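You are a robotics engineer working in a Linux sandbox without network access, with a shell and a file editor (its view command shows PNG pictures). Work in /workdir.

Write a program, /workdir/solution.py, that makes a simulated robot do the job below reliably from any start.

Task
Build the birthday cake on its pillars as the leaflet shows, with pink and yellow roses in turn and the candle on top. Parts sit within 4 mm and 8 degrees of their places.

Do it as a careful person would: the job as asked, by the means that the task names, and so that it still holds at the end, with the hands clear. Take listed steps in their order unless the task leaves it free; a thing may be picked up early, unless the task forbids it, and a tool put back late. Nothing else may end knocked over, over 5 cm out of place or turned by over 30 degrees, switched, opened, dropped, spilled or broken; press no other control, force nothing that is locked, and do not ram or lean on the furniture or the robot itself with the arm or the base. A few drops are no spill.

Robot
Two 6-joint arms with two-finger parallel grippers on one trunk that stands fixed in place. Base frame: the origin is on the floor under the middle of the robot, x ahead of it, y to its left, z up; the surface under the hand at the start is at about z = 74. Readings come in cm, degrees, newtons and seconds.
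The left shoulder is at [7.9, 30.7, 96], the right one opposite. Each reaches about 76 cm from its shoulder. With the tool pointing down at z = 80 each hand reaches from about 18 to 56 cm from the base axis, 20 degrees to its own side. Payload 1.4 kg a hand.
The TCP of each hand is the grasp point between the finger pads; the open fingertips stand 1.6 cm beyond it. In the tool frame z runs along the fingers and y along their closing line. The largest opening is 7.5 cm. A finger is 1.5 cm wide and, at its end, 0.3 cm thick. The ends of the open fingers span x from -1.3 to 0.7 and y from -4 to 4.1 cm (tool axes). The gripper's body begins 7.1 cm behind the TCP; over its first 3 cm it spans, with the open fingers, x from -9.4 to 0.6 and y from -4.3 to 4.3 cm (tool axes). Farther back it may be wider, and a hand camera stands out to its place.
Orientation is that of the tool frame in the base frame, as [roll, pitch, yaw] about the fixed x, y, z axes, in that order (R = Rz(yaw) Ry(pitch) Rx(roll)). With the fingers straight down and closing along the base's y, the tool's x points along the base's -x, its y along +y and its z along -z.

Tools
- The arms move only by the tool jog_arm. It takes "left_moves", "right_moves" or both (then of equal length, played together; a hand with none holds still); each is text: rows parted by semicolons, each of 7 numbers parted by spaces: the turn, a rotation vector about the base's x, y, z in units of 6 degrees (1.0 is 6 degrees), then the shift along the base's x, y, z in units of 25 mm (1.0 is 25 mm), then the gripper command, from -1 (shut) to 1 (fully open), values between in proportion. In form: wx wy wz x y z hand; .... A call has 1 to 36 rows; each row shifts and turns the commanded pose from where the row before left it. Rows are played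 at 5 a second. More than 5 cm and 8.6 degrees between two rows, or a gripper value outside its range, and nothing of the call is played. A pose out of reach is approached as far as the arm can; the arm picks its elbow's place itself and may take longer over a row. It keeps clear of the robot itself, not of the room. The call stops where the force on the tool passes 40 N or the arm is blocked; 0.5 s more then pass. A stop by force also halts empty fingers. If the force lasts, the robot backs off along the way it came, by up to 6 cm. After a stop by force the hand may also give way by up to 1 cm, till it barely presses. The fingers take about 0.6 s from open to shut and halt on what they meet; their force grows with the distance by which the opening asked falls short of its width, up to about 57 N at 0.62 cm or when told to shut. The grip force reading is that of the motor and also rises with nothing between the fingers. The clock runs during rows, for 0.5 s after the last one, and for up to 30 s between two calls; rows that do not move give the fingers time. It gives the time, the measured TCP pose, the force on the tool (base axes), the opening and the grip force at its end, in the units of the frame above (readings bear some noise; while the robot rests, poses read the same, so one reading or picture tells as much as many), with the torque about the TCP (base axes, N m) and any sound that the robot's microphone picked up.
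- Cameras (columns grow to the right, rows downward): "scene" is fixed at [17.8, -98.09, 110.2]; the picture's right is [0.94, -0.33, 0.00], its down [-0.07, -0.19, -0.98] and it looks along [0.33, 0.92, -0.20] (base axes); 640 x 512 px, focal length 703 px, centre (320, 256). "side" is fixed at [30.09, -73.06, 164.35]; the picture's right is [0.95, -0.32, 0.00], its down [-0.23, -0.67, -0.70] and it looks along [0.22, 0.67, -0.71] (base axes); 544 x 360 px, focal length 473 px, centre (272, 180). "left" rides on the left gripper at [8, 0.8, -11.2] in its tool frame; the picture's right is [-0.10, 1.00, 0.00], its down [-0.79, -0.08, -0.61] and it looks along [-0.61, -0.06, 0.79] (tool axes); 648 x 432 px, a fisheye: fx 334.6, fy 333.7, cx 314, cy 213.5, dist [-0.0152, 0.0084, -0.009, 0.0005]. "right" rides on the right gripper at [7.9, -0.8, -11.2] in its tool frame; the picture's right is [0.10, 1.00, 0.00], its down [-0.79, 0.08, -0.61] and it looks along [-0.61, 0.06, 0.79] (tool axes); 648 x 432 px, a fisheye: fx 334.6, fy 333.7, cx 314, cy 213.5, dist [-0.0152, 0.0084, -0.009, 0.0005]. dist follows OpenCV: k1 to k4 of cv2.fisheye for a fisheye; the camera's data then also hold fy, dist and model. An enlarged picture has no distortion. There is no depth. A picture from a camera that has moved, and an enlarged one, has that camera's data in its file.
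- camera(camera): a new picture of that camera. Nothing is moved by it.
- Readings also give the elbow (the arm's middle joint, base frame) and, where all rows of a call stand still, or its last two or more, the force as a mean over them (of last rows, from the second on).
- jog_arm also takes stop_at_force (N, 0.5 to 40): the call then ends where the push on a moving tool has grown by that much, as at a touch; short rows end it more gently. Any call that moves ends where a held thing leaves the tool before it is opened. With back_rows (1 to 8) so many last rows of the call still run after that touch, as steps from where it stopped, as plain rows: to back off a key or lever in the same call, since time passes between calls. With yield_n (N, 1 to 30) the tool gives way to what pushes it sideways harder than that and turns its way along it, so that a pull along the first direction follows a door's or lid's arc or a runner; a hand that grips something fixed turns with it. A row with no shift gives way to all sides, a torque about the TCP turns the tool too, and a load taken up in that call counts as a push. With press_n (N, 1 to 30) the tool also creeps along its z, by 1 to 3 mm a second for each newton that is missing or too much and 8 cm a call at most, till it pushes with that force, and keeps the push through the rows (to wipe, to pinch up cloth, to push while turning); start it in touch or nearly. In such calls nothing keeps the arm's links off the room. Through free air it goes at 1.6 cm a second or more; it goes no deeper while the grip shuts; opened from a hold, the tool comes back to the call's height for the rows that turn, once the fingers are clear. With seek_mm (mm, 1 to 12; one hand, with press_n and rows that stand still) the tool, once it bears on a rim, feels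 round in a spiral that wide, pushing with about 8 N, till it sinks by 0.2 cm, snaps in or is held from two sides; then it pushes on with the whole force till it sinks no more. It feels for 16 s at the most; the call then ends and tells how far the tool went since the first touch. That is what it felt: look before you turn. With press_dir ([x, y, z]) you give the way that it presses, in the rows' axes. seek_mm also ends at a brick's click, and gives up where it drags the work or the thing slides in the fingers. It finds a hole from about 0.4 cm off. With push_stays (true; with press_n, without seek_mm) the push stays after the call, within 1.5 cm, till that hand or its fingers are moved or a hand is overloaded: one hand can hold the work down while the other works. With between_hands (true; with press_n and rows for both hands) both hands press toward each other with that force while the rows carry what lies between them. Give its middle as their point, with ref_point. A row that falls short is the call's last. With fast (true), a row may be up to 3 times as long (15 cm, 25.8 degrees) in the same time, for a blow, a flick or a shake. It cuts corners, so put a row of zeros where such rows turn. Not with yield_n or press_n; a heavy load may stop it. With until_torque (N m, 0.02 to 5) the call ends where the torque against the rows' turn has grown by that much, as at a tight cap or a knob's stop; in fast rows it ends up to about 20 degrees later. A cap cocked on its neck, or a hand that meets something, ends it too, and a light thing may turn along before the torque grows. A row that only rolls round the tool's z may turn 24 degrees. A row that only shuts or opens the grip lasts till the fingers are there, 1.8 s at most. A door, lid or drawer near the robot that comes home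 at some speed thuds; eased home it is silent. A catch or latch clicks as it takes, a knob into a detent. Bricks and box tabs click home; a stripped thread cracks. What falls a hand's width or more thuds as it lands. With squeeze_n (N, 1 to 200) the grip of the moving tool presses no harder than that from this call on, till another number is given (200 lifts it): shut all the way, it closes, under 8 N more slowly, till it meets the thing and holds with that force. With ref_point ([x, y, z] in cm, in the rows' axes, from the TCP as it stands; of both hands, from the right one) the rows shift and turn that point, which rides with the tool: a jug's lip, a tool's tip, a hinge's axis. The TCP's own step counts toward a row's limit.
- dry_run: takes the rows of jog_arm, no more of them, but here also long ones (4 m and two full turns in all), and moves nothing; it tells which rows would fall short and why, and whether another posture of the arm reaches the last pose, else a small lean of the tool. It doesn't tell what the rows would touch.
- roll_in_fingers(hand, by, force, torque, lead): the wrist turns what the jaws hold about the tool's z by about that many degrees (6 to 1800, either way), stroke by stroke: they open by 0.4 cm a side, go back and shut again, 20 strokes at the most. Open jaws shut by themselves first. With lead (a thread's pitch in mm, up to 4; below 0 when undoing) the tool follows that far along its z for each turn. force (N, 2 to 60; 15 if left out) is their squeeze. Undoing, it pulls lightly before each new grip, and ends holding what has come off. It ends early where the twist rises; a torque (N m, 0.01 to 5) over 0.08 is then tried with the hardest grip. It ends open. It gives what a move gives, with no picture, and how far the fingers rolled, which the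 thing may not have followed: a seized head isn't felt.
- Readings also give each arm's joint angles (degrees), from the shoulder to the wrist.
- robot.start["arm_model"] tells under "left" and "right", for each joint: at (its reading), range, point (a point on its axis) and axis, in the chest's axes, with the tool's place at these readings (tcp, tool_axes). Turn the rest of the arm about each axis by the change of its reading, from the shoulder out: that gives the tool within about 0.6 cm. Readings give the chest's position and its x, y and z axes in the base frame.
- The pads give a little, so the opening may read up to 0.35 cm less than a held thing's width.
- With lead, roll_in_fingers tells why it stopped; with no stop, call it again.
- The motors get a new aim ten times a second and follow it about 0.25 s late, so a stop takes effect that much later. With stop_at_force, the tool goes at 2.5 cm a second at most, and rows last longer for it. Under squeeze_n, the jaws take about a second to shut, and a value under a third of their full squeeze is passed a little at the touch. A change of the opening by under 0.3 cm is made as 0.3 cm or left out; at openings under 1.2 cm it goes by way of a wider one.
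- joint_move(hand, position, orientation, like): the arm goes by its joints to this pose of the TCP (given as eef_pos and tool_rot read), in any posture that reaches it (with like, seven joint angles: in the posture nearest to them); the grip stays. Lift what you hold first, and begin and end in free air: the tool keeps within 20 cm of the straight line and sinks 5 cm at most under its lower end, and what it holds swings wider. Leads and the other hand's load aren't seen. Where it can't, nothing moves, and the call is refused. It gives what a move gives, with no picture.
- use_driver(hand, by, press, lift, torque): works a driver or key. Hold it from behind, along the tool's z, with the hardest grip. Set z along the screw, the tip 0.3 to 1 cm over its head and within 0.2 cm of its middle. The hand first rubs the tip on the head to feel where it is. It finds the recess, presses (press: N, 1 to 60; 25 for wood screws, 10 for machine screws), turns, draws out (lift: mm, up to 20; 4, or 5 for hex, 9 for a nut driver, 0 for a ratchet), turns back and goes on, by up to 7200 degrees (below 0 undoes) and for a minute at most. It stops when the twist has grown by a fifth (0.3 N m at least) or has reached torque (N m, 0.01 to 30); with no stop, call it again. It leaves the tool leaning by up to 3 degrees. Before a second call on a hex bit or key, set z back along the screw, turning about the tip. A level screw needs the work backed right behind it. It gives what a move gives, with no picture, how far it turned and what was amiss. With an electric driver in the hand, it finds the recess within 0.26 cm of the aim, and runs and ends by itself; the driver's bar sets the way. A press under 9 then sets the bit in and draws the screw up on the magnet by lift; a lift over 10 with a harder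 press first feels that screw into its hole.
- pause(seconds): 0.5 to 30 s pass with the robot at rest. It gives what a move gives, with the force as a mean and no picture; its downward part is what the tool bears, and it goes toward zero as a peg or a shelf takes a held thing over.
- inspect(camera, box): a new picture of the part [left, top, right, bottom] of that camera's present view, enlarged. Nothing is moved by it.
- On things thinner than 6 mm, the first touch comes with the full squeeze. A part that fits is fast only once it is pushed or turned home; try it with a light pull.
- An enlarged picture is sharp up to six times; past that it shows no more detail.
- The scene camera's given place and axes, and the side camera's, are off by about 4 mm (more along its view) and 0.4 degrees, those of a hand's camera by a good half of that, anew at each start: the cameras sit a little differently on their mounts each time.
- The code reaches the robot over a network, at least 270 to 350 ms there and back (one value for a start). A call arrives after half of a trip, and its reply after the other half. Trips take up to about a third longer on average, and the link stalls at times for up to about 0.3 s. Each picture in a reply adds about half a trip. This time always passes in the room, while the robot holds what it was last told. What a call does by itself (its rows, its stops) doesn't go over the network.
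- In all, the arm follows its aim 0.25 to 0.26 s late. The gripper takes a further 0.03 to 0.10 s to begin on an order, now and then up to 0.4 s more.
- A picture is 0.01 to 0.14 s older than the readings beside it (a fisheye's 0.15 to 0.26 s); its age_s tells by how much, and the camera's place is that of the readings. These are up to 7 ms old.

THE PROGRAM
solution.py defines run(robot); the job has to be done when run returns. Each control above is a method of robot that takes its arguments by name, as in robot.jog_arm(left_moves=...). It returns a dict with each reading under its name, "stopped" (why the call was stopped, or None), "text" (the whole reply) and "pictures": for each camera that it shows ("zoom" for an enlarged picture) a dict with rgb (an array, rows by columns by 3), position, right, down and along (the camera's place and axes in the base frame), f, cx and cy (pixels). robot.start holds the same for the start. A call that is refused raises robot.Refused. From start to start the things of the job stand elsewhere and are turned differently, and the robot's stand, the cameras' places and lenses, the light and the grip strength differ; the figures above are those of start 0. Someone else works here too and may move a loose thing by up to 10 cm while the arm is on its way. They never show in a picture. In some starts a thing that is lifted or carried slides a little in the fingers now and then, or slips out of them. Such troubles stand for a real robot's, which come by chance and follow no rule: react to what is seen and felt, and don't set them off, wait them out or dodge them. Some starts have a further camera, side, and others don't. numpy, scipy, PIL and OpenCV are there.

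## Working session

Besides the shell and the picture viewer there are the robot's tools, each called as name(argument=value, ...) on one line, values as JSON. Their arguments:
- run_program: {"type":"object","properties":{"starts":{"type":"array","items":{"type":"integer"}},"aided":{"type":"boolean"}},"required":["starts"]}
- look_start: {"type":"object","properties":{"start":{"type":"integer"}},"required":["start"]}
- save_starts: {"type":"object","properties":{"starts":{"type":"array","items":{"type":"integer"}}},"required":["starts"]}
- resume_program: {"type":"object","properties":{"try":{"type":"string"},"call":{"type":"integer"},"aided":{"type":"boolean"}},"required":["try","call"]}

Start 0 reads:
time_s: 0.0
left_eef_pos: [29.27, 40.88, 99.17]
left_tool_rot: [179.7, -0.1, -179.8]
left_contact_force: [0.9, -0.2, 0.0]
left_torque: [0.02, -0.01, 0.01]
left_gripper_width: 7.52
left_grasp_force: 0.1
left_joint angles: [-21.4, 5.4, 0.0, 96.2, 78.3, 90.3, -21.2]
left_elbow: [10.19, 31.6, 122.3]
right_eef_pos: [21.51, -50.36, 103.37]
right_tool_rot: [-179.3, -0.1, 179.7]
right_contact_force: [-0.9, 0.3, -0.5]
right_torque: [0.03, -0.02, -0.01]
right_gripper_width: 7.52
right_grasp_force: 0.0
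right_joint angles: [-45.3, 3.5, 0.0, 88.8, 87.3, 90.6, -45.0]
right_elbow: [8.49, -32.6, 122.4]
chest position: [0.02, -0.01, 96.01]
chest axes: [[1.0, -0.0004, 0.0], [0.0004, 1.0, 0.0], [0.0, 0.0, 1.0]]
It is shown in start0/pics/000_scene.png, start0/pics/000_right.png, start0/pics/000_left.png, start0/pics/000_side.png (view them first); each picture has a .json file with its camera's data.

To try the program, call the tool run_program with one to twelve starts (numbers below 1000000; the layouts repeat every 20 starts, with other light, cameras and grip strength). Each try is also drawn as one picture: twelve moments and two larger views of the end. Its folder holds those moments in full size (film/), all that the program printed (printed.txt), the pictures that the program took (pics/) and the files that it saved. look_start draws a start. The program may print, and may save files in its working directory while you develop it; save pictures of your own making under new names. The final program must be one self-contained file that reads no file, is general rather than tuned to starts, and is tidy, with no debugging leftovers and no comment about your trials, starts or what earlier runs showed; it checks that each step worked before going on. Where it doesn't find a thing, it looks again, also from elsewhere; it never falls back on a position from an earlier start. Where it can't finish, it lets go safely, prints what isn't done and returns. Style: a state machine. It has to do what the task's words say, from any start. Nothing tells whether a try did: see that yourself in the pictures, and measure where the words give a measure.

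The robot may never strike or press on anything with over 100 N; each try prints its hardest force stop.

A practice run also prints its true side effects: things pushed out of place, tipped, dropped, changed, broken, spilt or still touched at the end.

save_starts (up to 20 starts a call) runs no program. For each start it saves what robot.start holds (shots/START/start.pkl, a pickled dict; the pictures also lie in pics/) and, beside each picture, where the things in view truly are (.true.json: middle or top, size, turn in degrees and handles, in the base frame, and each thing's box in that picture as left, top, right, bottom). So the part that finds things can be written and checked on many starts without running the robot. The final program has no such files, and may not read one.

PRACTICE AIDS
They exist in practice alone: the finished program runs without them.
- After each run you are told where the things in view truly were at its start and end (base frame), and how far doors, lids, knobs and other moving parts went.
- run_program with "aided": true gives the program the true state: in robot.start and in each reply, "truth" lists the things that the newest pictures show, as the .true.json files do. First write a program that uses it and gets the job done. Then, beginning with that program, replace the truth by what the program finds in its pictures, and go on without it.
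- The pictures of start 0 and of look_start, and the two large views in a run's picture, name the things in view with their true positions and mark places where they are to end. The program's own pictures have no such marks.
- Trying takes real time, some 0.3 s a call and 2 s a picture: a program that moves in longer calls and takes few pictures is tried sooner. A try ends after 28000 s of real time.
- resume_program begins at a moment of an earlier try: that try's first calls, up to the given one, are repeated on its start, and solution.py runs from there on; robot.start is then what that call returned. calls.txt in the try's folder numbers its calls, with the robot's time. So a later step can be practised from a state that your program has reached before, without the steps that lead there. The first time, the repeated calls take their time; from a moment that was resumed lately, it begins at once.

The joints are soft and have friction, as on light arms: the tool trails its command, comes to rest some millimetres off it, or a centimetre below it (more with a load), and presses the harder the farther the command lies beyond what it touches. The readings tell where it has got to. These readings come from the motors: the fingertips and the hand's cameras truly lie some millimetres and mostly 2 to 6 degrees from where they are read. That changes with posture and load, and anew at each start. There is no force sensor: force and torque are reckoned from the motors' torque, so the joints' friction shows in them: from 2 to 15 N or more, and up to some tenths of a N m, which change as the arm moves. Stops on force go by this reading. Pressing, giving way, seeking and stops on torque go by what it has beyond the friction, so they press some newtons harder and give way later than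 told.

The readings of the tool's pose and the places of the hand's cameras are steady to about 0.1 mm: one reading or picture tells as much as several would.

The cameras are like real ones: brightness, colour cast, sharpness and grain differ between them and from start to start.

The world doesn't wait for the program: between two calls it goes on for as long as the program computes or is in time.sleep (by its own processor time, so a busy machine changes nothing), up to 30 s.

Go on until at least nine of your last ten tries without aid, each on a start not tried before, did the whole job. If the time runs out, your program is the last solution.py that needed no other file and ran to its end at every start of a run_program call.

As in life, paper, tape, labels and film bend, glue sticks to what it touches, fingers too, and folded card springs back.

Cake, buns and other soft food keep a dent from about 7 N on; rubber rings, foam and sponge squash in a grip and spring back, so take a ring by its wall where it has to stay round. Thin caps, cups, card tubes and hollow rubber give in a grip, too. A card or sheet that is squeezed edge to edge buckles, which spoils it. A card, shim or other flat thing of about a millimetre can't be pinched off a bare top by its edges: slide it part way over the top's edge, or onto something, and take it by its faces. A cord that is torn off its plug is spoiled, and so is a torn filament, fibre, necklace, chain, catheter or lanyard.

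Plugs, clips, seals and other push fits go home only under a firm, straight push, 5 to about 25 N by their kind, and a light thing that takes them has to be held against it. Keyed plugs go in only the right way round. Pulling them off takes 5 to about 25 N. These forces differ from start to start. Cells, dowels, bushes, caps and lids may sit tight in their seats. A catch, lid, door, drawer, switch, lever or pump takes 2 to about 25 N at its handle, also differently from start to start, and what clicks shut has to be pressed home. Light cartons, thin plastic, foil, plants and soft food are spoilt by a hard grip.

```bash
cd /workdir; ls -laR . | head -60; cat start0/pics/*.json; nproc; python3 -V
```

```text
.:
total 16
drwxr-xr-x  4 agent agent 4096 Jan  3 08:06 .
drwxr-xr-x 22 root  root  4096 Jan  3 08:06 ..
drwxr-xr-x  2 agent agent 4096 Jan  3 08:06 pics
drwxr-xr-x  3 agent agent 4096 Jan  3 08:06 start0

./pics:
total 8
drwxr-xr-x 2 agent agent 4096 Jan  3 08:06 .
drwxr-xr-x 4 agent agent 4096 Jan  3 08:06 ..

./start0:
total 12
drwxr-xr-x 3 agent agent 4096 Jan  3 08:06 .
drwxr-xr-x 4 agent agent 4096 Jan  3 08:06 ..
drwxr-xr-x 2 agent agent 4096 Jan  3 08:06 pics

./start0/pics:
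total 1456
drwxr-xr-x 2 agent agent   4096 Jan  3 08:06 .
drwxr-xr-x 3 agent agent   4096 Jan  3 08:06 ..
-rw-r--r-- 1 agent agent    273 Jan  1  1970 000_left.json
-rw-r--r-- 1 agent agent 336576 Jan  1  1970 000_left.png
-rw-r--r-- 1 agent agent    274 Jan  1  1970 000_right.json
-rw-r--r-- 1 agent agent 348136 Jan  1  1970 000_right.png
-rw-r--r-- 1 agent agent    195 Jan  1  1970 000_scene.json
-rw-r--r-- 1 agent agent 453102 Jan  1  1970 000_scene.png
-rw-r--r-- 1 agent agent    197 Jan  1  1970 000_side.json
-rw-r--r-- 1 agent agent 320698 Jan  1  1970 000_side.png
{"position": [21.35, 41.69, 110.29], "right": [0.0953, 0.9954, 0.0046], "down": [0.7876, -0.0783, 0.6113], "along": [0.6088, -0.0546, -0.7914], "f": 334.6, "cx": 314.0, "cy": 213.5, "fy": 333.7, "dist": [-0.0152, 0.0084, -0.009, 0.0005], "model": "fisheye", "age_s": 0.175}{"position": [13.51, -50.97, 114.67], "right": [-0.0914, 0.9958, -0.0132], "down": [0.7886, 0.0805, 0.6097], "along": [0.6082, 0.0454, -0.7925], "f": 334.6, "cx": 314.0, "cy": 213.5, "fy": 333.7, "dist": [-0.0152, 0.0084, -0.009, 0.0005], "model": "fisheye", "age_s": 0.219}{"position": [17.8, -98.09, 110.2], "right": [0.9431, -0.3324, 0.0], "down": [-0.0655, -0.1859, -0.9804], "along": [0.3259, 0.9246, -0.1971], "f": 703.4, "cx": 320.0, "cy": 256.0, "age_s": 0.051}{"position": [30.09, -73.06, 164.35], "right": [0.9481, -0.3181, 0.0], "down": [-0.2264, -0.6746, -0.7026], "along": [0.2235, 0.6661, -0.7116], "f": 473.4, "cx": 272.0, "cy": 180.0, "age_s": 0.049}2
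Python 3.13.15
```

View /workdir/start0/pics/000_scene.png

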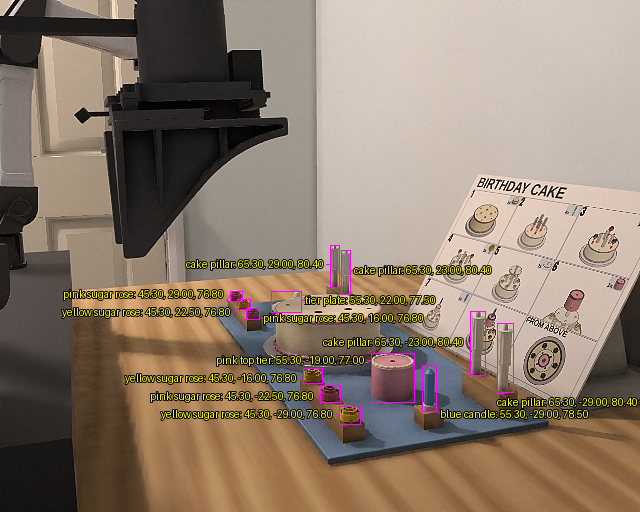

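View /workdir/start0/pics/000_side.png

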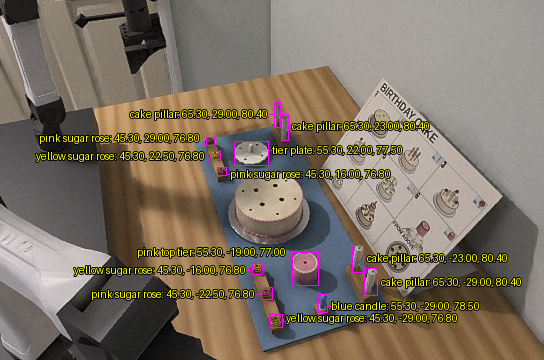

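View /workdir/start0/pics/000_right.png

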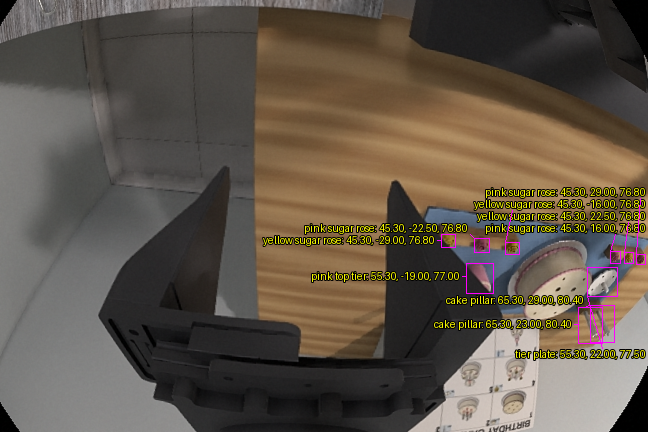

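View /workdir/start0/pics/000_left.png

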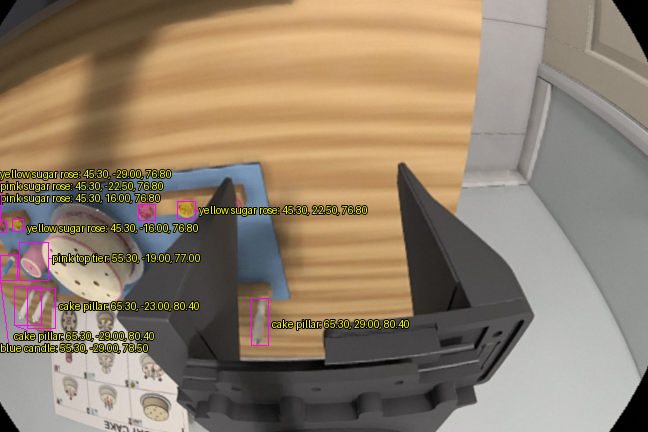

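save_starts(starts=[0,1,2,3,4,5,6,7,8,9,10,11,12,13,14,15,16,17,18,19])

```text
shots/0: start.pkl, pics/000_scene.true.json, pics/000_right.true.json, pics/000_left.true.json, pics/000_side.true.json
shots/1: start.pkl, pics/000_scene.true.json, pics/000_right.true.json, pics/000_left.true.json, pics/000_side.true.json
shots/2: start.pkl, pics/000_scene.true.json, pics/000_right.true.json, pics/000_left.true.json, pics/000_side.true.json
shots/3: start.pkl, pics/000_scene.true.json, pics/000_right.true.json, pics/000_left.true.json, pics/000_side.true.json
shots/4: start.pkl, pics/000_scene.true.json, pics/000_right.true.json, pics/000_left.true.json, pics/000_side.true.json
shots/5: start.pkl, pics/000_scene.true.json, pics/000_right.true.json, pics/000_left.true.json, pics/000_side.true.json
shots/6: start.pkl, pics/000_scene.true.json, pics/000_right.true.json, pics/000_left.true.json, pics/000_side.true.json
shots/7: start.pkl, pics/000_scene.true.json, pics/000_right.true.json, pics/000_left.true.json, pics/000_side.true.json
shots/8: start.pkl, pics/000_scene.true.json, pics/000_right.true.json, pics/000_left.true.json, pics/000_side.true.json
shots/9: start.pkl, pics/000_scene.true.json, pics/000_right.true.json, pics/000_left.true.json, pics/000_side.true.json
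shots/10: start.pkl, pics/000_scene.true.json, pics/000_right.true.json, pics/000_left.true.json, pics/000_side.true.json
shots/11: start.pkl, pics/000_scene.true.json, pics/000_right.true.json, pics/000_left.true.json, pics/000_side.true.json
shots/12: start.pkl, pics/000_scene.true.json, pics/000_right.true.json, pics/000_left.true.json, pics/000_side.true.json
shots/13: start.pkl, pics/000_scene.true.json, pics/000_right.true.json, pics/000_left.true.json, pics/000_side.true.json
shots/14: start.pkl, pics/000_scene.true.json, pics/000_right.true.json, pics/000_left.true.json, pics/000_side.true.json
shots/15: start.pkl, pics/000_scene.true.json, pics/000_right.true.json, pics/000_left.true.json, pics/000_side.true.json
shots/16: start.pkl, pics/000_scene.true.json, pics/000_right.true.json, pics/000_left.true.json, pics/000_side.true.json
shots/17: start.pkl, pics/000_scene.true.json, pics/000_right.true.json, pics/000_left.true.json, pics/000_side.true.json
shots/18: start.pkl, pics/000_scene.true.json, pics/000_right.true.json, pics/000_left.true.json, pics/000_side.true.json
shots/19: start.pkl, pics/000_scene.true.json, pics/000_right.true.json, pics/000_left.true.json, pics/000_side.true.json
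```

```bash
cd /workdir; ls -R shots/0; cat shots/0/pics/*scene.true.json; python3 -c "
import pickle
d=pickle.load(open('shots/0/start.pkl','rb'))
for k,v in d.items():
    if k!='pictures': print(k,repr(v))
for k,v in d['pictures'].items():
    print(k,{a:b for a,b in v.items() if a!='rgb'})
"; pip list 2>/dev/null
```

```text
shots/0:
pics
start.pkl

shots/0/pics:
000_left.json
000_left.png
000_left.true.json
000_right.json
000_right.png
000_right.true.json
000_scene.json
000_scene.png
000_scene.true.json
000_side.json
000_side.png
000_side.true.json
{"time_s": 0.0, "things": [{"name": "cake pillar", "centre": [65.3, 23.0, 80.4], "size": [1.6, 1.6, 11.3], "yaw": -90.0, "tilt": 0, "foot_top_z": [74.8, 86.1], "box": [341, 250, 350, 294]}, {"name": "cake pillar", "centre": [65.3, 29.0, 80.4], "size": [1.6, 1.6, 11.3], "yaw": -90.0, "tilt": 0, "foot_top_z": [74.8, 86.1], "box": [330, 245, 339, 287]}, {"name": "cake pillar", "centre": [65.3, -29.0, 80.4], "size": [1.6, 1.6, 11.3], "yaw": -90.0, "tilt": 0, "foot_top_z": [74.8, 86.1], "box": [497, 323, 513, 392]}, {"name": "cake pillar", "centre": [65.3, -23.0, 80.4], "size": [1.6, 1.6, 11.3], "yaw": -90.0, "tilt": 0, "foot_top_z": [74.8, 86.1], "box": [470, 311, 485, 375]}, {"name": "pink sugar rose", "centre": [45.3, 16.0, 76.8], "size": [2.3, 2.3, 3.2], "yaw": -90.0, "tilt": 0, "foot_top_z": [75.2, 78.4], "box": [246, 308, 259, 319]}, {"name": "yellow sugar rose", "centre": [45.3, 22.5, 76.8], "size": [2.3, 2.3, 3.2], "yaw": -90.0, "tilt": 0, "foot_top_z": [75.2, 78.4], "box": [237, 299, 250, 309]}, {"name": "pink sugar rose", "centre": [45.3, -22.5, 76.8], "size": [2.3, 2.3, 3.2], "yaw": -90.0, "tilt": 0, "foot_top_z": [75.2, 78.4], "box": [320, 385, 340, 402]}, {"name": "yellow sugar rose", "centre": [45.3, -16.0, 76.8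], "size": [2.3, 2.3, 3.2], "yaw": -90.0, "tilt": 0, "foot_top_z": [75.2, 78.4], "box": [303, 368, 322, 383]}, {"name": "pink sugar rose", "centre": [45.3, 29.0, 76.8], "size": [2.3, 2.3, 3.2], "yaw": -90.0, "tilt": 0, "foot_top_z": [75.2, 78.4], "box": [230, 291, 242, 301]}, {"name": "yellow sugar rose", "centre": [45.3, -29.0, 76.8], "size": [2.3, 2.3, 3.2], "yaw": -90.0, "tilt": 0, "foot_top_z": [75.2, 78.4], "box": [339, 406, 360, 424]}, {"name": "tier plate", "centre": [55.3, 22.0, 77.5], "size": [9.4, 9.4, 3.1], "yaw": -90.0, "tilt": 0, "foot_top_z": [76.0, 79.1], "box": [271, 291, 301, 312]}, {"name": "pink top tier", "centre": [55.3, -19.0, 77.0], "size": [5.6, 5.6, 4.5], "yaw": -90.0, "tilt": 0, "foot_top_z": [74.8, 79.3], "box": [371, 353, 414, 402]}, {"name": "blue candle", "centre": [55.3, -29.0, 78.5], "size": [1.6, 1.6, 6.2], "yaw": -90.0, "tilt": 0, "foot_top_z": [75.4, 81.6], "box": [422, 365, 436, 411]}]}stopped None
text 'time_s: 0.0\nleft_eef_pos: [29.27, 40.88, 99.17]\nleft_tool_rot: [179.7, -0.1, -179.8]\nleft_contact_force: [0.9, -0.2, 0.0]\nleft_torque: [0.02, -0.01, 0.01]\nleft_gripper_width: 7.52\nleft_grasp_force: 0.1\nleft_joint angles: [-21.4, 5.4, 0.0, 96.2, 78.3, 90.3, -21.2]\nleft_elbow: [10.19, 31.6, 122.3]\nright_eef_pos: [21.51, -50.36, 103.37]\nright_tool_rot: [-179.3, -0.1, 179.7]\nright_contact_force: [-0.9, 0.3, -0.5]\nright_torque: [0.03, -0.02, -0.01]\nright_gripper_width: 7.52\nright_grasp_force: 0.0\nright_joint angles: [-45.3, 3.5, 0.0, 88.8, 87.3, 90.6, -45.0]\nright_elbow: [8.49, -32.6, 122.4]\nchest position: [0.02, -0.01, 96.01]\nchest axes: [[1.0, -0.0004, 0.0], [0.0004, 1.0, 0.0], [0.0, 0.0, 1.0]]'
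time_s 0.0
left_eef_pos [29.27, 40.88, 99.17]
left_tool_rot [179.7, -0.1, -179.8]
left_contact_force [0.9, -0.2, 0.0]
left_torque [0.02, -0.01, 0.01]
left_gripper_width 7.52
left_grasp_force 0.1
left_joint angles [-21.4, 5.4, 0.0, 96.2, 78.3, 90.3, -21.2]
left_elbow [10.19, 31.6, 122.3]
right_eef_pos [21.51, -50.36, 103.37]
right_tool_rot [-179.3, -0.1, 179.7]
right_contact_force [-0.9, 0.3, -0.5]
right_torque [0.03, -0.02, -0.01]
right_gripper_width 7.52
right_grasp_force 0.0
right_joint angles [-45.3, 3.5, 0.0, 88.8, 87.3, 90.6, -45.0]
right_elbow [8.49, -32.6, 122.4]
chest position [0.02, -0.01, 96.01]
chest axes [[1.0, -0.0004, 0.0], [0.0004, 1.0, 0.0], [0.0, 0.0, 1.0]]
arm_model {'left': {'at': [-21.38, 5.43, 0.0, 96.23, 78.28, 90.33, -21.18], 'range': [[-148.0, 173.0], [-88.0, 118.0], [0.0, 0.0], [2.0, 175.0], [-88.0, 88.0], [2.0, 178.0], [-118.0, 118.0]], 'point': [[6.0, 30.0, -4.09], [7.86, 30.73, 0.0], [7.86, 30.73, 0.0], [10.19, 31.64, 26.28], [33.66, 40.83, 27.21], [37.35, 42.27, 19.81], [33.67, 40.85, 16.28]], 'axis': [[0.0, 0.0, -1.0], [-0.3645, 0.9312, 0.0], [0.0, 0.0, 0.0], [-0.3645, 0.9312, 0.0], [-0.3645, 0.9312, 0.0], [0.9312, 0.3645, 0.001], [0.0012, -0.0056, 1.0]], 'slides': [False, False, False, False, False, False, False], 'tcp': [29.25, 40.91, 3.18], 'tool_axes': [[-1.0, -0.0034, 0.0012], [-0.0034, 1.0, 0.0057], [-0.0012, 0.0056, -1.0]]}, 'right': {'at': [-45.29, 3.48, 0.0, 88.77, 87.31, 90.61, -45.01], 'range': [[-148.0, 173.0], [-88.0, 118.0], [0.0, 0.0], [2.0, 175.0], [-88.0, 88.0], [2.0, 178.0], [-118.0, 118.0]], 'point': [[6.0, -30.0, -4.09], [7.41, -31.42, 0.0], [7.41, -31.42, 0.0], [8.54, -32.56, 26.35], [25.93, -50.12, 31.38], [28.74, -52.97, 24.02], [25.96, -50.21, 20.46]], 'axis': [[0.0, 0.0, 1.0], [0.7106, 0.7036, 0.0], [0.0, 0.0, 0.0],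 [0.7106, 0.7036, 0.0], [0.7106, 0.7036, 0.0], [-0.7035, 0.7106, -0.0077], [-0.0021, -0.0129, -0.9999]], 'slides': [False, False, False, False, False, False, False], 'tcp': [21.53, -50.36, 7.37], 'tool_axes': [[-1.0, 0.0049, 0.002], [0.0049, 0.9999, -0.0129], [-0.0021, -0.0129, -0.9999]]}}
scene {'position': array([ 17.8 , -98.09, 110.2 ]), 'right': array([ 0.9431, -0.3324,  0.    ]), 'down': array([-0.0655, -0.1859, -0.9804]), 'along': array([ 0.3259,  0.9246, -0.1971]), 'f': 703.4, 'cx': 320.0, 'cy': 256.0, 'age_s': 0.051}
right {'position': array([ 13.51, -50.97, 114.67]), 'right': array([-0.0914,  0.9958, -0.0132]), 'down': array([0.7886, 0.0805, 0.6097]), 'along': array([ 0.6082,  0.0454, -0.7925]), 'f': 334.6, 'cx': 314.0, 'cy': 213.5, 'fy': 333.7, 'dist': array([-0.0152,  0.0084, -0.009 ,  0.0005]), 'model': 'fisheye', 'age_s': 0.219}
left {'position': array([ 21.35,  41.69, 110.29]), 'right': array([0.0953, 0.9954, 0.0046]), 'down': array([ 0.7876, -0.0783,  0.6113]), 'along': array([ 0.6088, -0.0546, -0.7914]), 'f': 334.6, 'cx': 314.0, 'cy': 213.5, 'fy': 333.7, 'dist': array([-0.0152,  0.0084, -0.009 ,  0.0005]), 'model': 'fisheye', 'age_s': 0.175}
side {'position': array([ 30.09, -73.06, 164.35]), 'right': array([ 0.9481, -0.3181,  0.    ]), 'down': array([-0.2264, -0.6746, -0.7026]), 'along': array([ 0.2235,  0.6661, -0.7116]), 'f': 473.4, 'cx': 272.0, 'cy': 180.0, 'age_s': 0.049}
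```

```bash
cd /workdir; cat > /tmp/a.py <<'E'
import pickle,json,glob,numpy as np
from PIL import Image
for s in range(20):
    d=pickle.load(open(f'shots/{s}/start.pkl','rb'))
    th={}
    for f in glob.glob(f'shots/{s}/pics/*.true.json'):
        for t in json.load(open(f))['things']:
            th[(t['name'],tuple(t.get('centre',t.get('top',[0]))))]=t
    print('==',s,list(d['pictures']),d['left_eef_pos'],d['right_eef_pos'],d['chest position'],d['pictures']['scene']['position'],d['pictures']['scene']['f'],d['pictures']['left']['f'],d['pictures']['left']['rgb'].shape)
    print('   ','; '.join(f"{k[0].replace('sugar ','').replace('cake ','')} {k[1]} {t['yaw']}" for k,t in sorted(th.items())))
for cam in ['scene','side','left','right']:
    W=Image.new('RGB',(5*400,4*300))
    for s in range(20):
        d=pickle.load(open(f'shots/{s}/start.pkl','rb'))
        if cam in d['pictures']:
            W.paste(Image.fromarray(d['pictures'][cam]['rgb']).resize((400,300)),(s%5*400,s//5*300))
    W.save(f'/tmp/all_{cam}.png')
E
python3 /tmp/a.py; python3 -c "import cv2,scipy,numpy;print(cv2.__version__,scipy.__version__,numpy.__version__)"; python3 -c "import matplotlib"; python3 -c "import torch"; which gcc
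```

```text
== 0 ['scene', 'right', 'left', 'side'] [29.27, 40.88, 99.17] [21.51, -50.36, 103.37] [0.02, -0.01, 96.01] [ 17.8  -98.09 110.2 ] 703.4 334.6 (432, 648, 3)
    blue candle (55.3, -29.0, 78.5) -90.0; pillar (65.3, -29.0, 80.4) -90.0; pillar (65.3, -23.0, 80.4) -90.0; pillar (65.3, 23.0, 80.4) -90.0; pillar (65.3, 29.0, 80.4) -90.0; pink rose (45.3, -22.5, 76.8) -90.0; pink rose (45.3, 16.0, 76.8) -90.0; pink rose (45.3, 29.0, 76.8) -90.0; pink top tier (55.3, -19.0, 77.0) -90.0; tier plate (55.3, 22.0, 77.5) -90.0; yellow rose (45.3, -29.0, 76.8) -90.0; yellow rose (45.3, -16.0, 76.8) -90.0; yellow rose (45.3, 22.5, 76.8) -90.0
== 1 ['scene', 'right', 'left', 'side'] [29.42, 41.05, 99.06] [32.62, -22.13, 99.24] [-0.01, 0.01, 96.0] [  9.62 -73.64 107.77] 699.4 334.6 (432, 648, 3)
    blue candle (55.3, -29.0, 78.5) -90.0; blue work board (55.3, 0.0, 75.9) -90.0; pillar (65.3, -29.0, 80.4) -90.0; pillar (65.3, -23.0, 80.4) -90.0; pillar (65.3, 23.0, 80.4) -90.0; pillar (65.3, 29.0, 80.4) -90.0; iced cake (53.3, 0.0, 78.4) -90.0; pink rose (45.3, -22.5, 76.8) -90.0; pink rose (45.3, 16.0, 76.8) -90.0; pink rose (45.3, 29.0, 76.8) -90.0; pink top tier (55.3, -19.0, 77.0) -90.0; tier plate (55.3, 22.0, 77.5) -90.0; yellow rose (45.3, -29.0, 76.8) -90.0; yellow rose (45.3, -16.0, 76.8) -90.0; yellow rose (45.3, 22.5, 76.8) -90.0
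== 2 ['scene', 'right', 'left', 'side'] [29.41, 41.05, 98.92] [33.97, -27.88, 99.23] [0.01, -0.01, 95.99] [ 53.96 -78.76 122.14] 574.4 334.6 (432, 648, 3)
    blue candle (55.3, -29.0, 78.5) -90.0; blue work board (55.3, 0.0, 75.9) -90.0; pillar (65.3, -29.0, 80.4) -90.0; pillar (65.3, -23.0, 80.4) -90.0; pillar (65.3, 23.0, 80.4) -90.0; pillar (65.3, 29.0, 80.4) -90.0; iced cake (53.3, 0.0, 78.4) -90.0; pink rose (45.3, -22.5, 76.8) -90.0; pink rose (45.3, 16.0, 76.8) -90.0; pink rose (45.3, 29.0, 76.8) -90.0; pink top tier (55.3, -19.0, 77.0) -90.0; tier plate (55.3, 22.0, 77.5) -90.0; yellow rose (45.3, -29.0, 76.8) -90.0; yellow rose (45.3, -16.0, 76.8) -90.0; yellow rose (45.3, 22.5, 76.8) -90.0
== 3 ['scene', 'right', 'left', 'side'] [29.37, 41.04, 99.03] [32.33, -22.64, 101.74] [-0.02, 0.0, 96.0] [ 12.95 -73.69 117.69] 667.3 334.6 (432, 648, 3)
    blue candle (55.3, -29.0, 78.5) -90.0; blue work board (55.3, 0.0, 75.9) -90.0; pillar (65.3, -29.0, 80.4) -90.0; pillar (65.3, -23.0, 80.4) -90.0; pillar (65.3, 23.0, 80.4) -90.0; pillar (65.3, 29.0, 80.4) -90.0; iced cake (53.3, 0.0, 78.4) -90.0; pink rose (45.3, -22.5, 76.8) -90.0; pink rose (45.3, 16.0, 76.8) -90.0; pink rose (45.3, 29.0, 76.8) -90.0; pink top tier (55.3, -19.0, 77.0) -90.0; tier plate (55.3, 22.0, 77.5) -90.0; yellow rose (45.3, -29.0, 76.8) -90.0; yellow rose (45.3, -16.0, 76.8) -90.0; yellow rose (45.3, 22.5, 76.8) -90.0
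== 4 ['scene', 'right', 'left', 'side'] [29.4, 41.05, 99.02] [33.56, -20.8, 99.25] [-0.0, -0.0, 96.0] [ 39.81 -78.52 123.76] 571.3 334.6 (432, 648, 3)
    blue candle (55.3, -29.0, 78.5) -90.0; blue work board (55.3, 0.0, 75.9) -90.0; pillar (65.3, -29.0, 80.4) -90.0; pillar (65.3, -23.0, 80.4) -90.0; pillar (65.3, 23.0, 80.4) -90.0; pillar (65.3, 29.0, 80.4) -90.0; iced cake (53.3, 0.0, 78.4) -90.0; pink rose (45.3, -22.5, 76.8) -90.0; pink rose (45.3, 16.0, 76.8) -90.0; pink rose (45.3, 29.0, 76.8) -90.0; pink top tier (55.3, -19.0, 77.0) -90.0; tier plate (55.3, 22.0, 77.5) -90.0; yellow rose (45.3, -29.0, 76.8) -90.0; yellow rose (45.3, -16.0, 76.8) -90.0; yellow rose (45.3, 22.5, 76.8) -90.0
== 5 ['scene', 'right', 'left', 'side'] [29.39, 41.01, 99.03] [29.82, -25.84, 99.24] [-0.01, -0.01, 96.0] [   4.63 -106.75  127.85] 703.4 334.6 (432, 648, 3)
    blue candle (55.3, -29.0, 78.5) -90.0; blue work board (55.3, 0.0, 75.9) -90.0; pillar (65.3, -29.0, 80.4) -90.0; pillar (65.3, -23.0, 80.4) -90.0; pillar (65.3, 23.0, 80.4) -90.0; pillar (65.3, 29.0, 80.4) -90.0; iced cake (53.3, 0.0, 78.4) -90.0; pink rose (45.3, -22.5, 76.8) -90.0; pink rose (45.3, 16.0, 76.8) -90.0; pink rose (45.3, 29.0, 76.8) -90.0; pink top tier (55.3, -19.0, 77.0) -90.0; tier plate (55.3, 22.0, 77.5) -90.0; yellow rose (45.3, -29.0, 76.8) -90.0; yellow rose (45.3, -16.0, 76.8) -90.0; yellow rose (45.3, 22.5, 76.8) -90.0
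== 6 ['scene', 'right', 'left', 'side'] [29.19, 40.92, 99.1] [29.23, -26.55, 99.22] [0.02, -0.01, 96.0] [ 38.62 -79.86 119.79] 612.9 334.6 (432, 648, 3)
    blue candle (55.3, -29.0, 78.5) -90.0; blue work board (55.3, 0.0, 75.9) -90.0; pillar (65.3, -29.0, 80.4) -90.0; pillar (65.3, -23.0, 80.4) -90.0; pillar (65.3, 23.0, 80.4) -90.0; pillar (65.3, 29.0, 80.4) -90.0; iced cake (53.3, 0.0, 78.4) -90.0; pink rose (45.3, -22.5, 76.8) -90.0; pink rose (45.3, 16.0, 76.8) -90.0; pink rose (45.3, 29.0, 76.8) -90.0; pink top tier (55.3, -19.0, 77.0) -90.0; tier plate (55.3, 22.0, 77.5) -90.0; yellow rose (45.3, -29.0, 76.8) -90.0; yellow rose (45.3, -16.0, 76.8) -90.0; yellow rose (45.3, 22.5, 76.8) -90.0
== 7 ['scene', 'right', 'left', 'side'] [29.35, 40.98, 99.25] [30.62, -24.97, 102.94] [-0.01, 0.01, 95.99] [  -6.69 -105.6   115.29] 703.4 334.6 (432, 648, 3)
    blue candle (55.3, -29.0, 78.5) -90.0; blue work board (55.3, 0.0, 75.9) -90.0; pillar (65.3, -29.0, 80.4) -90.0; pillar (65.3, -23.0, 80.4) -90.0; pillar (65.3, 23.0, 80.4) -90.0; pillar (65.3, 29.0, 80.4) -90.0; iced cake (53.3, 0.0, 78.4) -90.0; pink rose (45.3, -22.5, 76.8) -90.0; pink rose (45.3, 16.0, 76.8) -90.0; pink rose (45.3, 29.0, 76.8) -90.0; pink top tier (55.3, -19.0, 77.0) -90.0; tier plate (55.3, 22.0, 77.5) -90.0; yellow rose (45.3, -29.0, 76.8) -90.0; yellow rose (45.3, -16.0, 76.8) -90.0; yellow rose (45.3, 22.5, 76.8) -90.0
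== 8 ['scene', 'right', 'left', 'side'] [29.34, 41.0, 98.92] [31.85, -23.12, 103.08] [0.0, -0.01, 96.01] [ 18.65 -74.79 122.66] 651.2 334.6 (432, 648, 3)
    blue candle (55.3, -29.0, 78.5) -90.0; blue work board (55.3, 0.0, 75.9) -90.0; pillar (65.3, -29.0, 80.4) -90.0; pillar (65.3, -23.0, 80.4) -90.0; pillar (65.3, 23.0, 80.4) -90.0; pillar (65.3, 29.0, 80.4) -90.0; iced cake (53.3, 0.0, 78.4) -90.0; pink rose (45.3, -22.5, 76.8) -90.0; pink rose (45.3, 16.0, 76.8) -90.0; pink rose (45.3, 29.0, 76.8) -90.0; pink top tier (55.3, -19.0, 77.0) -90.0; tier plate (55.3, 22.0, 77.5) -90.0; yellow rose (45.3, -29.0, 76.8) -90.0; yellow rose (45.3, -16.0, 76.8) -90.0; yellow rose (45.3, 22.5, 76.8) -90.0
== 9 ['scene', 'right', 'left', 'side'] [29.32, 40.97, 99.01] [29.93, -25.79, 99.23] [0.01, 0.02, 96.0] [  12.64 -108.65  127.83] 703.4 334.6 (432, 648, 3)
    blue candle (55.3, -29.0, 78.5) -90.0; blue work board (55.3, 0.0, 75.9) -90.0; pillar (65.3, -29.0, 80.4) -90.0; pillar (65.3, -23.0, 80.4) -90.0; pillar (65.3, 23.0, 80.4) -90.0; pillar (65.3, 29.0, 80.4) -90.0; iced cake (53.3, 0.0, 78.4) -90.0; pink rose (45.3, -22.5, 76.8) -90.0; pink rose (45.3, 16.0, 76.8) -90.0; pink rose (45.3, 29.0, 76.8) -90.0; pink top tier (55.3, -19.0, 77.0) -90.0; tier plate (55.3, 22.0, 77.5) -90.0; yellow rose (45.3, -29.0, 76.8) -90.0; yellow rose (45.3, -16.0, 76.8) -90.0; yellow rose (45.3, 22.5, 76.8) -90.0
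== 10 ['scene', 'right', 'left', 'side'] [29.29, 41.0, 98.88] [30.99, -24.41, 99.22] [0.01, -0.01, 96.0] [  1.09 -69.23 107.57] 703.4 334.6 (432, 648, 3)
    blue candle (55.3, -29.0, 78.5) -90.0; blue work board (55.3, 0.0, 75.9) -90.0; pillar (65.3, -29.0, 80.4) -90.0; pillar (65.3, -23.0, 80.4) -90.0; pillar (65.3, 23.0, 80.4) -90.0; pillar (65.3, 29.0, 80.4) -90.0; iced cake (53.3, 0.0, 78.4) -90.0; pink rose (45.3, -22.5, 76.8) -90.0; pink rose (45.3, 16.0, 76.8) -90.0; pink rose (45.3, 29.0, 76.8) -90.0; pink top tier (55.3, -19.0, 77.0) -90.0; tier plate (55.3, 22.0, 77.5) -90.0; yellow rose (45.3, -29.0, 76.8) -90.0; yellow rose (45.3, -16.0, 76.8) -90.0; yellow rose (45.3, 22.5, 76.8) -90.0
== 11 ['scene', 'right', 'left', 'side'] [29.35, 41.03, 99.05] [31.24, -24.15, 99.22] [-0.01, 0.03, 96.0] [ 25.34 -79.22 113.05] 666.5 334.6 (432, 648, 3)
    blue candle (55.3, -29.0, 78.5) -90.0; blue work board (55.3, 0.0, 75.9) -90.0; pillar (65.3, -29.0, 80.4) -90.0; pillar (65.3, -23.0, 80.4) -90.0; pillar (65.3, 23.0, 80.4) -90.0; pillar (65.3, 29.0, 80.4) -90.0; iced cake (53.3, 0.0, 78.4) -90.0; pink rose (45.3, -22.5, 76.8) -90.0; pink rose (45.3, 16.0, 76.8) -90.0; pink rose (45.3, 29.0, 76.8) -90.0; pink top tier (55.3, -19.0, 77.0) -90.0; tier plate (55.3, 22.0, 77.5) -90.0; yellow rose (45.3, -29.0, 76.8) -90.0; yellow rose (45.3, -16.0, 76.8) -90.0; yellow rose (45.3, 22.5, 76.8) -90.0
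== 12 ['scene', 'right', 'left', 'side'] [29.38, 41.02, 98.97] [34.49, -27.92, 99.25] [-0.0, 0.0, 96.01] [ 24.46 -78.33 109.27] 648.2 334.6 (432, 648, 3)
    blue candle (55.3, -29.0, 78.5) -90.0; blue work board (55.3, 0.0, 75.9) -90.0; pillar (65.3, -29.0, 80.4) -90.0; pillar (65.3, -23.0, 80.4) -90.0; pillar (65.3, 23.0, 80.4) -90.0; pillar (65.3, 29.0, 80.4) -90.0; iced cake (53.3, 0.0, 78.4) -90.0; pink rose (45.3, -22.5, 76.8) -90.0; pink rose (45.3, 16.0, 76.8) -90.0; pink rose (45.3, 29.0, 76.8) -90.0; pink top tier (55.3, -19.0, 77.0) -90.0; tier plate (55.3, 22.0, 77.5) -90.0; yellow rose (45.3, -29.0, 76.8) -90.0; yellow rose (45.3, -16.0, 76.8) -90.0; yellow rose (45.3, 22.5, 76.8) -90.0
== 13 ['scene', 'right', 'left', 'side'] [29.2, 40.95, 99.02] [31.13, -24.23, 99.25] [0.01, 0.0, 96.0] [   5.16 -105.71  128.55] 703.4 334.6 (432, 648, 3)
    blue candle (55.3, -29.0, 78.5) -90.0; blue work board (55.3, 0.0, 75.9) -90.0; pillar (65.3, -29.0, 80.4) -90.0; pillar (65.3, -23.0, 80.4) -90.0; pillar (65.3, 23.0, 80.4) -90.0; pillar (65.3, 29.0, 80.4) -90.0; iced cake (53.3, 0.0, 78.4) -90.0; pink rose (45.3, -22.5, 76.8) -90.0; pink rose (45.3, 16.0, 76.8) -90.0; pink rose (45.3, 29.0, 76.8) -90.0; pink top tier (55.3, -19.0, 77.0) -90.0; tier plate (55.3, 22.0, 77.5) -90.0; yellow rose (45.3, -29.0, 76.8) -90.0; yellow rose (45.3, -16.0, 76.8) -90.0; yellow rose (45.3, 22.5, 76.8) -90.0
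== 14 ['scene', 'right', 'left', 'side'] [29.43, 41.01, 98.95] [21.63, -50.42, 102.69] [0.0, -0.0, 96.0] [ 18.04 -95.28 119.37] 703.4 334.6 (432, 648, 3)
    blue candle (55.3, -29.0, 78.5) -90.0; pillar (65.3, -29.0, 80.4) -90.0; pillar (65.3, -23.0, 80.4) -90.0; pillar (65.3, 23.0, 80.4) -90.0; pillar (65.3, 29.0, 80.4) -90.0; pink rose (45.3, -22.5, 76.8) -90.0; pink rose (45.3, 16.0, 76.8) -90.0; pink rose (45.3, 29.0, 76.8) -90.0; pink top tier (55.3, -19.0, 77.0) -90.0; tier plate (55.3, 22.0, 77.5) -90.0; yellow rose (45.3, -29.0, 76.8) -90.0; yellow rose (45.3, -16.0, 76.8) -90.0; yellow rose (45.3, 22.5, 76.8) -90.0
== 15 ['scene', 'right', 'left', 'side'] [29.39, 41.06, 99.05] [30.88, -24.55, 99.24] [-0.0, 0.0, 95.99] [ 44.63 -80.31 121.78] 604.1 334.6 (432, 648, 3)
    blue candle (55.3, -29.0, 78.5) -90.0; blue work board (55.3, 0.0, 75.9) -90.0; pillar (65.3, -29.0, 80.4) -90.0; pillar (65.3, -23.0, 80.4) -90.0; pillar (65.3, 23.0, 80.4) -90.0; pillar (65.3, 29.0, 80.4) -90.0; iced cake (53.3, 0.0, 78.4) -90.0; pink rose (45.3, -22.5, 76.8) -90.0; pink rose (45.3, 16.0, 76.8) -90.0; pink rose (45.3, 29.0, 76.8) -90.0; pink top tier (55.3, -19.0, 77.0) -90.0; tier plate (55.3, 22.0, 77.5) -90.0; yellow rose (45.3, -29.0, 76.8) -90.0; yellow rose (45.3, -16.0, 76.8) -90.0; yellow rose (45.3, 22.5, 76.8) -90.0
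== 16 ['scene', 'right', 'left', 'side'] [29.3, 40.97, 99.05] [33.26, -21.31, 99.25] [0.0, 0.02, 96.0] [  7.25 -71.51 111.06] 671.0 334.6 (432, 648, 3)
    blue candle (55.3, -29.0, 78.5) -90.0; blue work board (55.3, 0.0, 75.9) -90.0; pillar (65.3, -29.0, 80.4) -90.0; pillar (65.3, -23.0, 80.4) -90.0; pillar (65.3, 23.0, 80.4) -90.0; pillar (65.3, 29.0, 80.4) -90.0; iced cake (53.3, 0.0, 78.4) -90.0; pink rose (45.3, -22.5, 76.8) -90.0; pink rose (45.3, 16.0, 76.8) -90.0; pink rose (45.3, 29.0, 76.8) -90.0; pink top tier (55.3, -19.0, 77.0) -90.0; tier plate (55.3, 22.0, 77.5) -90.0; yellow rose (45.3, -29.0, 76.8) -90.0; yellow rose (45.3, -16.0, 76.8) -90.0; yellow rose (45.3, 22.5, 76.8) -90.0
== 17 ['scene', 'right', 'left', 'side'] [27.32, 2.45, 99.25] [32.05, -22.92, 101.57] [-0.01, 0.0, 96.0] [ 23.17  77.61 118.86] 655.7 334.6 (432, 648, 3)
    blue candle (55.3, -29.0, 78.5) -90.0; blue work board (55.3, 0.0, 75.9) -90.0; pillar (65.3, -29.0, 80.4) -90.0; pillar (65.3, -23.0, 80.4) -90.0; pillar (65.3, 23.0, 80.4) -90.0; pillar (65.3, 29.0, 80.4) -90.0; iced cake (53.3, 0.0, 78.4) -90.0; pink rose (45.3, -22.5, 76.8) -90.0; pink rose (45.3, 16.0, 76.8) -90.0; pink rose (45.3, 29.0, 76.8) -90.0; pink top tier (55.3, -19.0, 77.0) -90.0; tier plate (55.3, 22.0, 77.5) -90.0; yellow rose (45.3, -29.0, 76.8) -90.0; yellow rose (45.3, -16.0, 76.8) -90.0; yellow rose (45.3, 22.5, 76.8) -90.0
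== 18 ['scene', 'right', 'left', 'side'] [29.43, 41.01, 98.9] [21.59, -50.35, 102.31] [0.03, 0.0, 96.01] [ 16.78 -95.48 116.89] 703.4 334.6 (432, 648, 3)
    blue candle (55.3, -29.0, 78.5) -90.0; pillar (65.3, -29.0, 80.4) -90.0; pillar (65.3, -23.0, 80.4) -90.0; pillar (65.3, 23.0, 80.4) -90.0; pillar (65.3, 29.0, 80.4) -90.0; pink rose (45.3, -22.5, 76.8) -90.0; pink rose (45.3, 16.0, 76.8) -90.0; pink rose (45.3, 29.0, 76.8) -90.0; pink top tier (55.3, -19.0, 77.0) -90.0; tier plate (55.3, 22.0, 77.5) -90.0; yellow rose (45.3, -29.0, 76.8) -90.0; yellow rose (45.3, -16.0, 76.8) -90.0; yellow rose (45.3, 22.5, 76.8) -90.0
== 19 ['scene', 'right', 'left', 'side'] [27.22, 2.89, 99.24] [30.82, -24.65, 99.23] [-0.01, 0.0, 96.01] [  9.77  73.21 118.22] 635.6 334.6 (432, 648, 3)
    blue candle (55.3, -29.0, 78.5) -90.0; blue work board (55.3, 0.0, 75.9) -90.0; pillar (65.3, -29.0, 80.4) -90.0; pillar (65.3, -23.0, 80.4) -90.0; pillar (65.3, 23.0, 80.4) -90.0; pillar (65.3, 29.0, 80.4) -90.0; iced cake (53.3, 0.0, 78.4) -90.0; pink rose (45.3, -22.5, 76.8) -90.0; pink rose (45.3, 16.0, 76.8) -90.0; pink rose (45.3, 29.0, 76.8) -90.0; pink top tier (55.3, -19.0, 77.0) -90.0; tier plate (55.3, 22.0, 77.5) -90.0; yellow rose (45.3, -29.0, 76.8) -90.0; yellow rose (45.3, -16.0, 76.8) -90.0; yellow rose (45.3, 22.5, 76.8) -90.0
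4.12.0 1.16.1 2.3.5Traceback (most recent call last):
  File "<string>", line 1, in <module>
    import matplotlib
ModuleNotFoundError: No module named 'matplotlib'
Traceback (most recent call last):
  File "<string>", line 1, in <module>
    import torch
ModuleNotFoundError: No module named 'torch'
which: no gcc in (/usr/local/sbin:/usr/local/bin:/usr/sbin:/usr/bin:/sbin:/bin)
```

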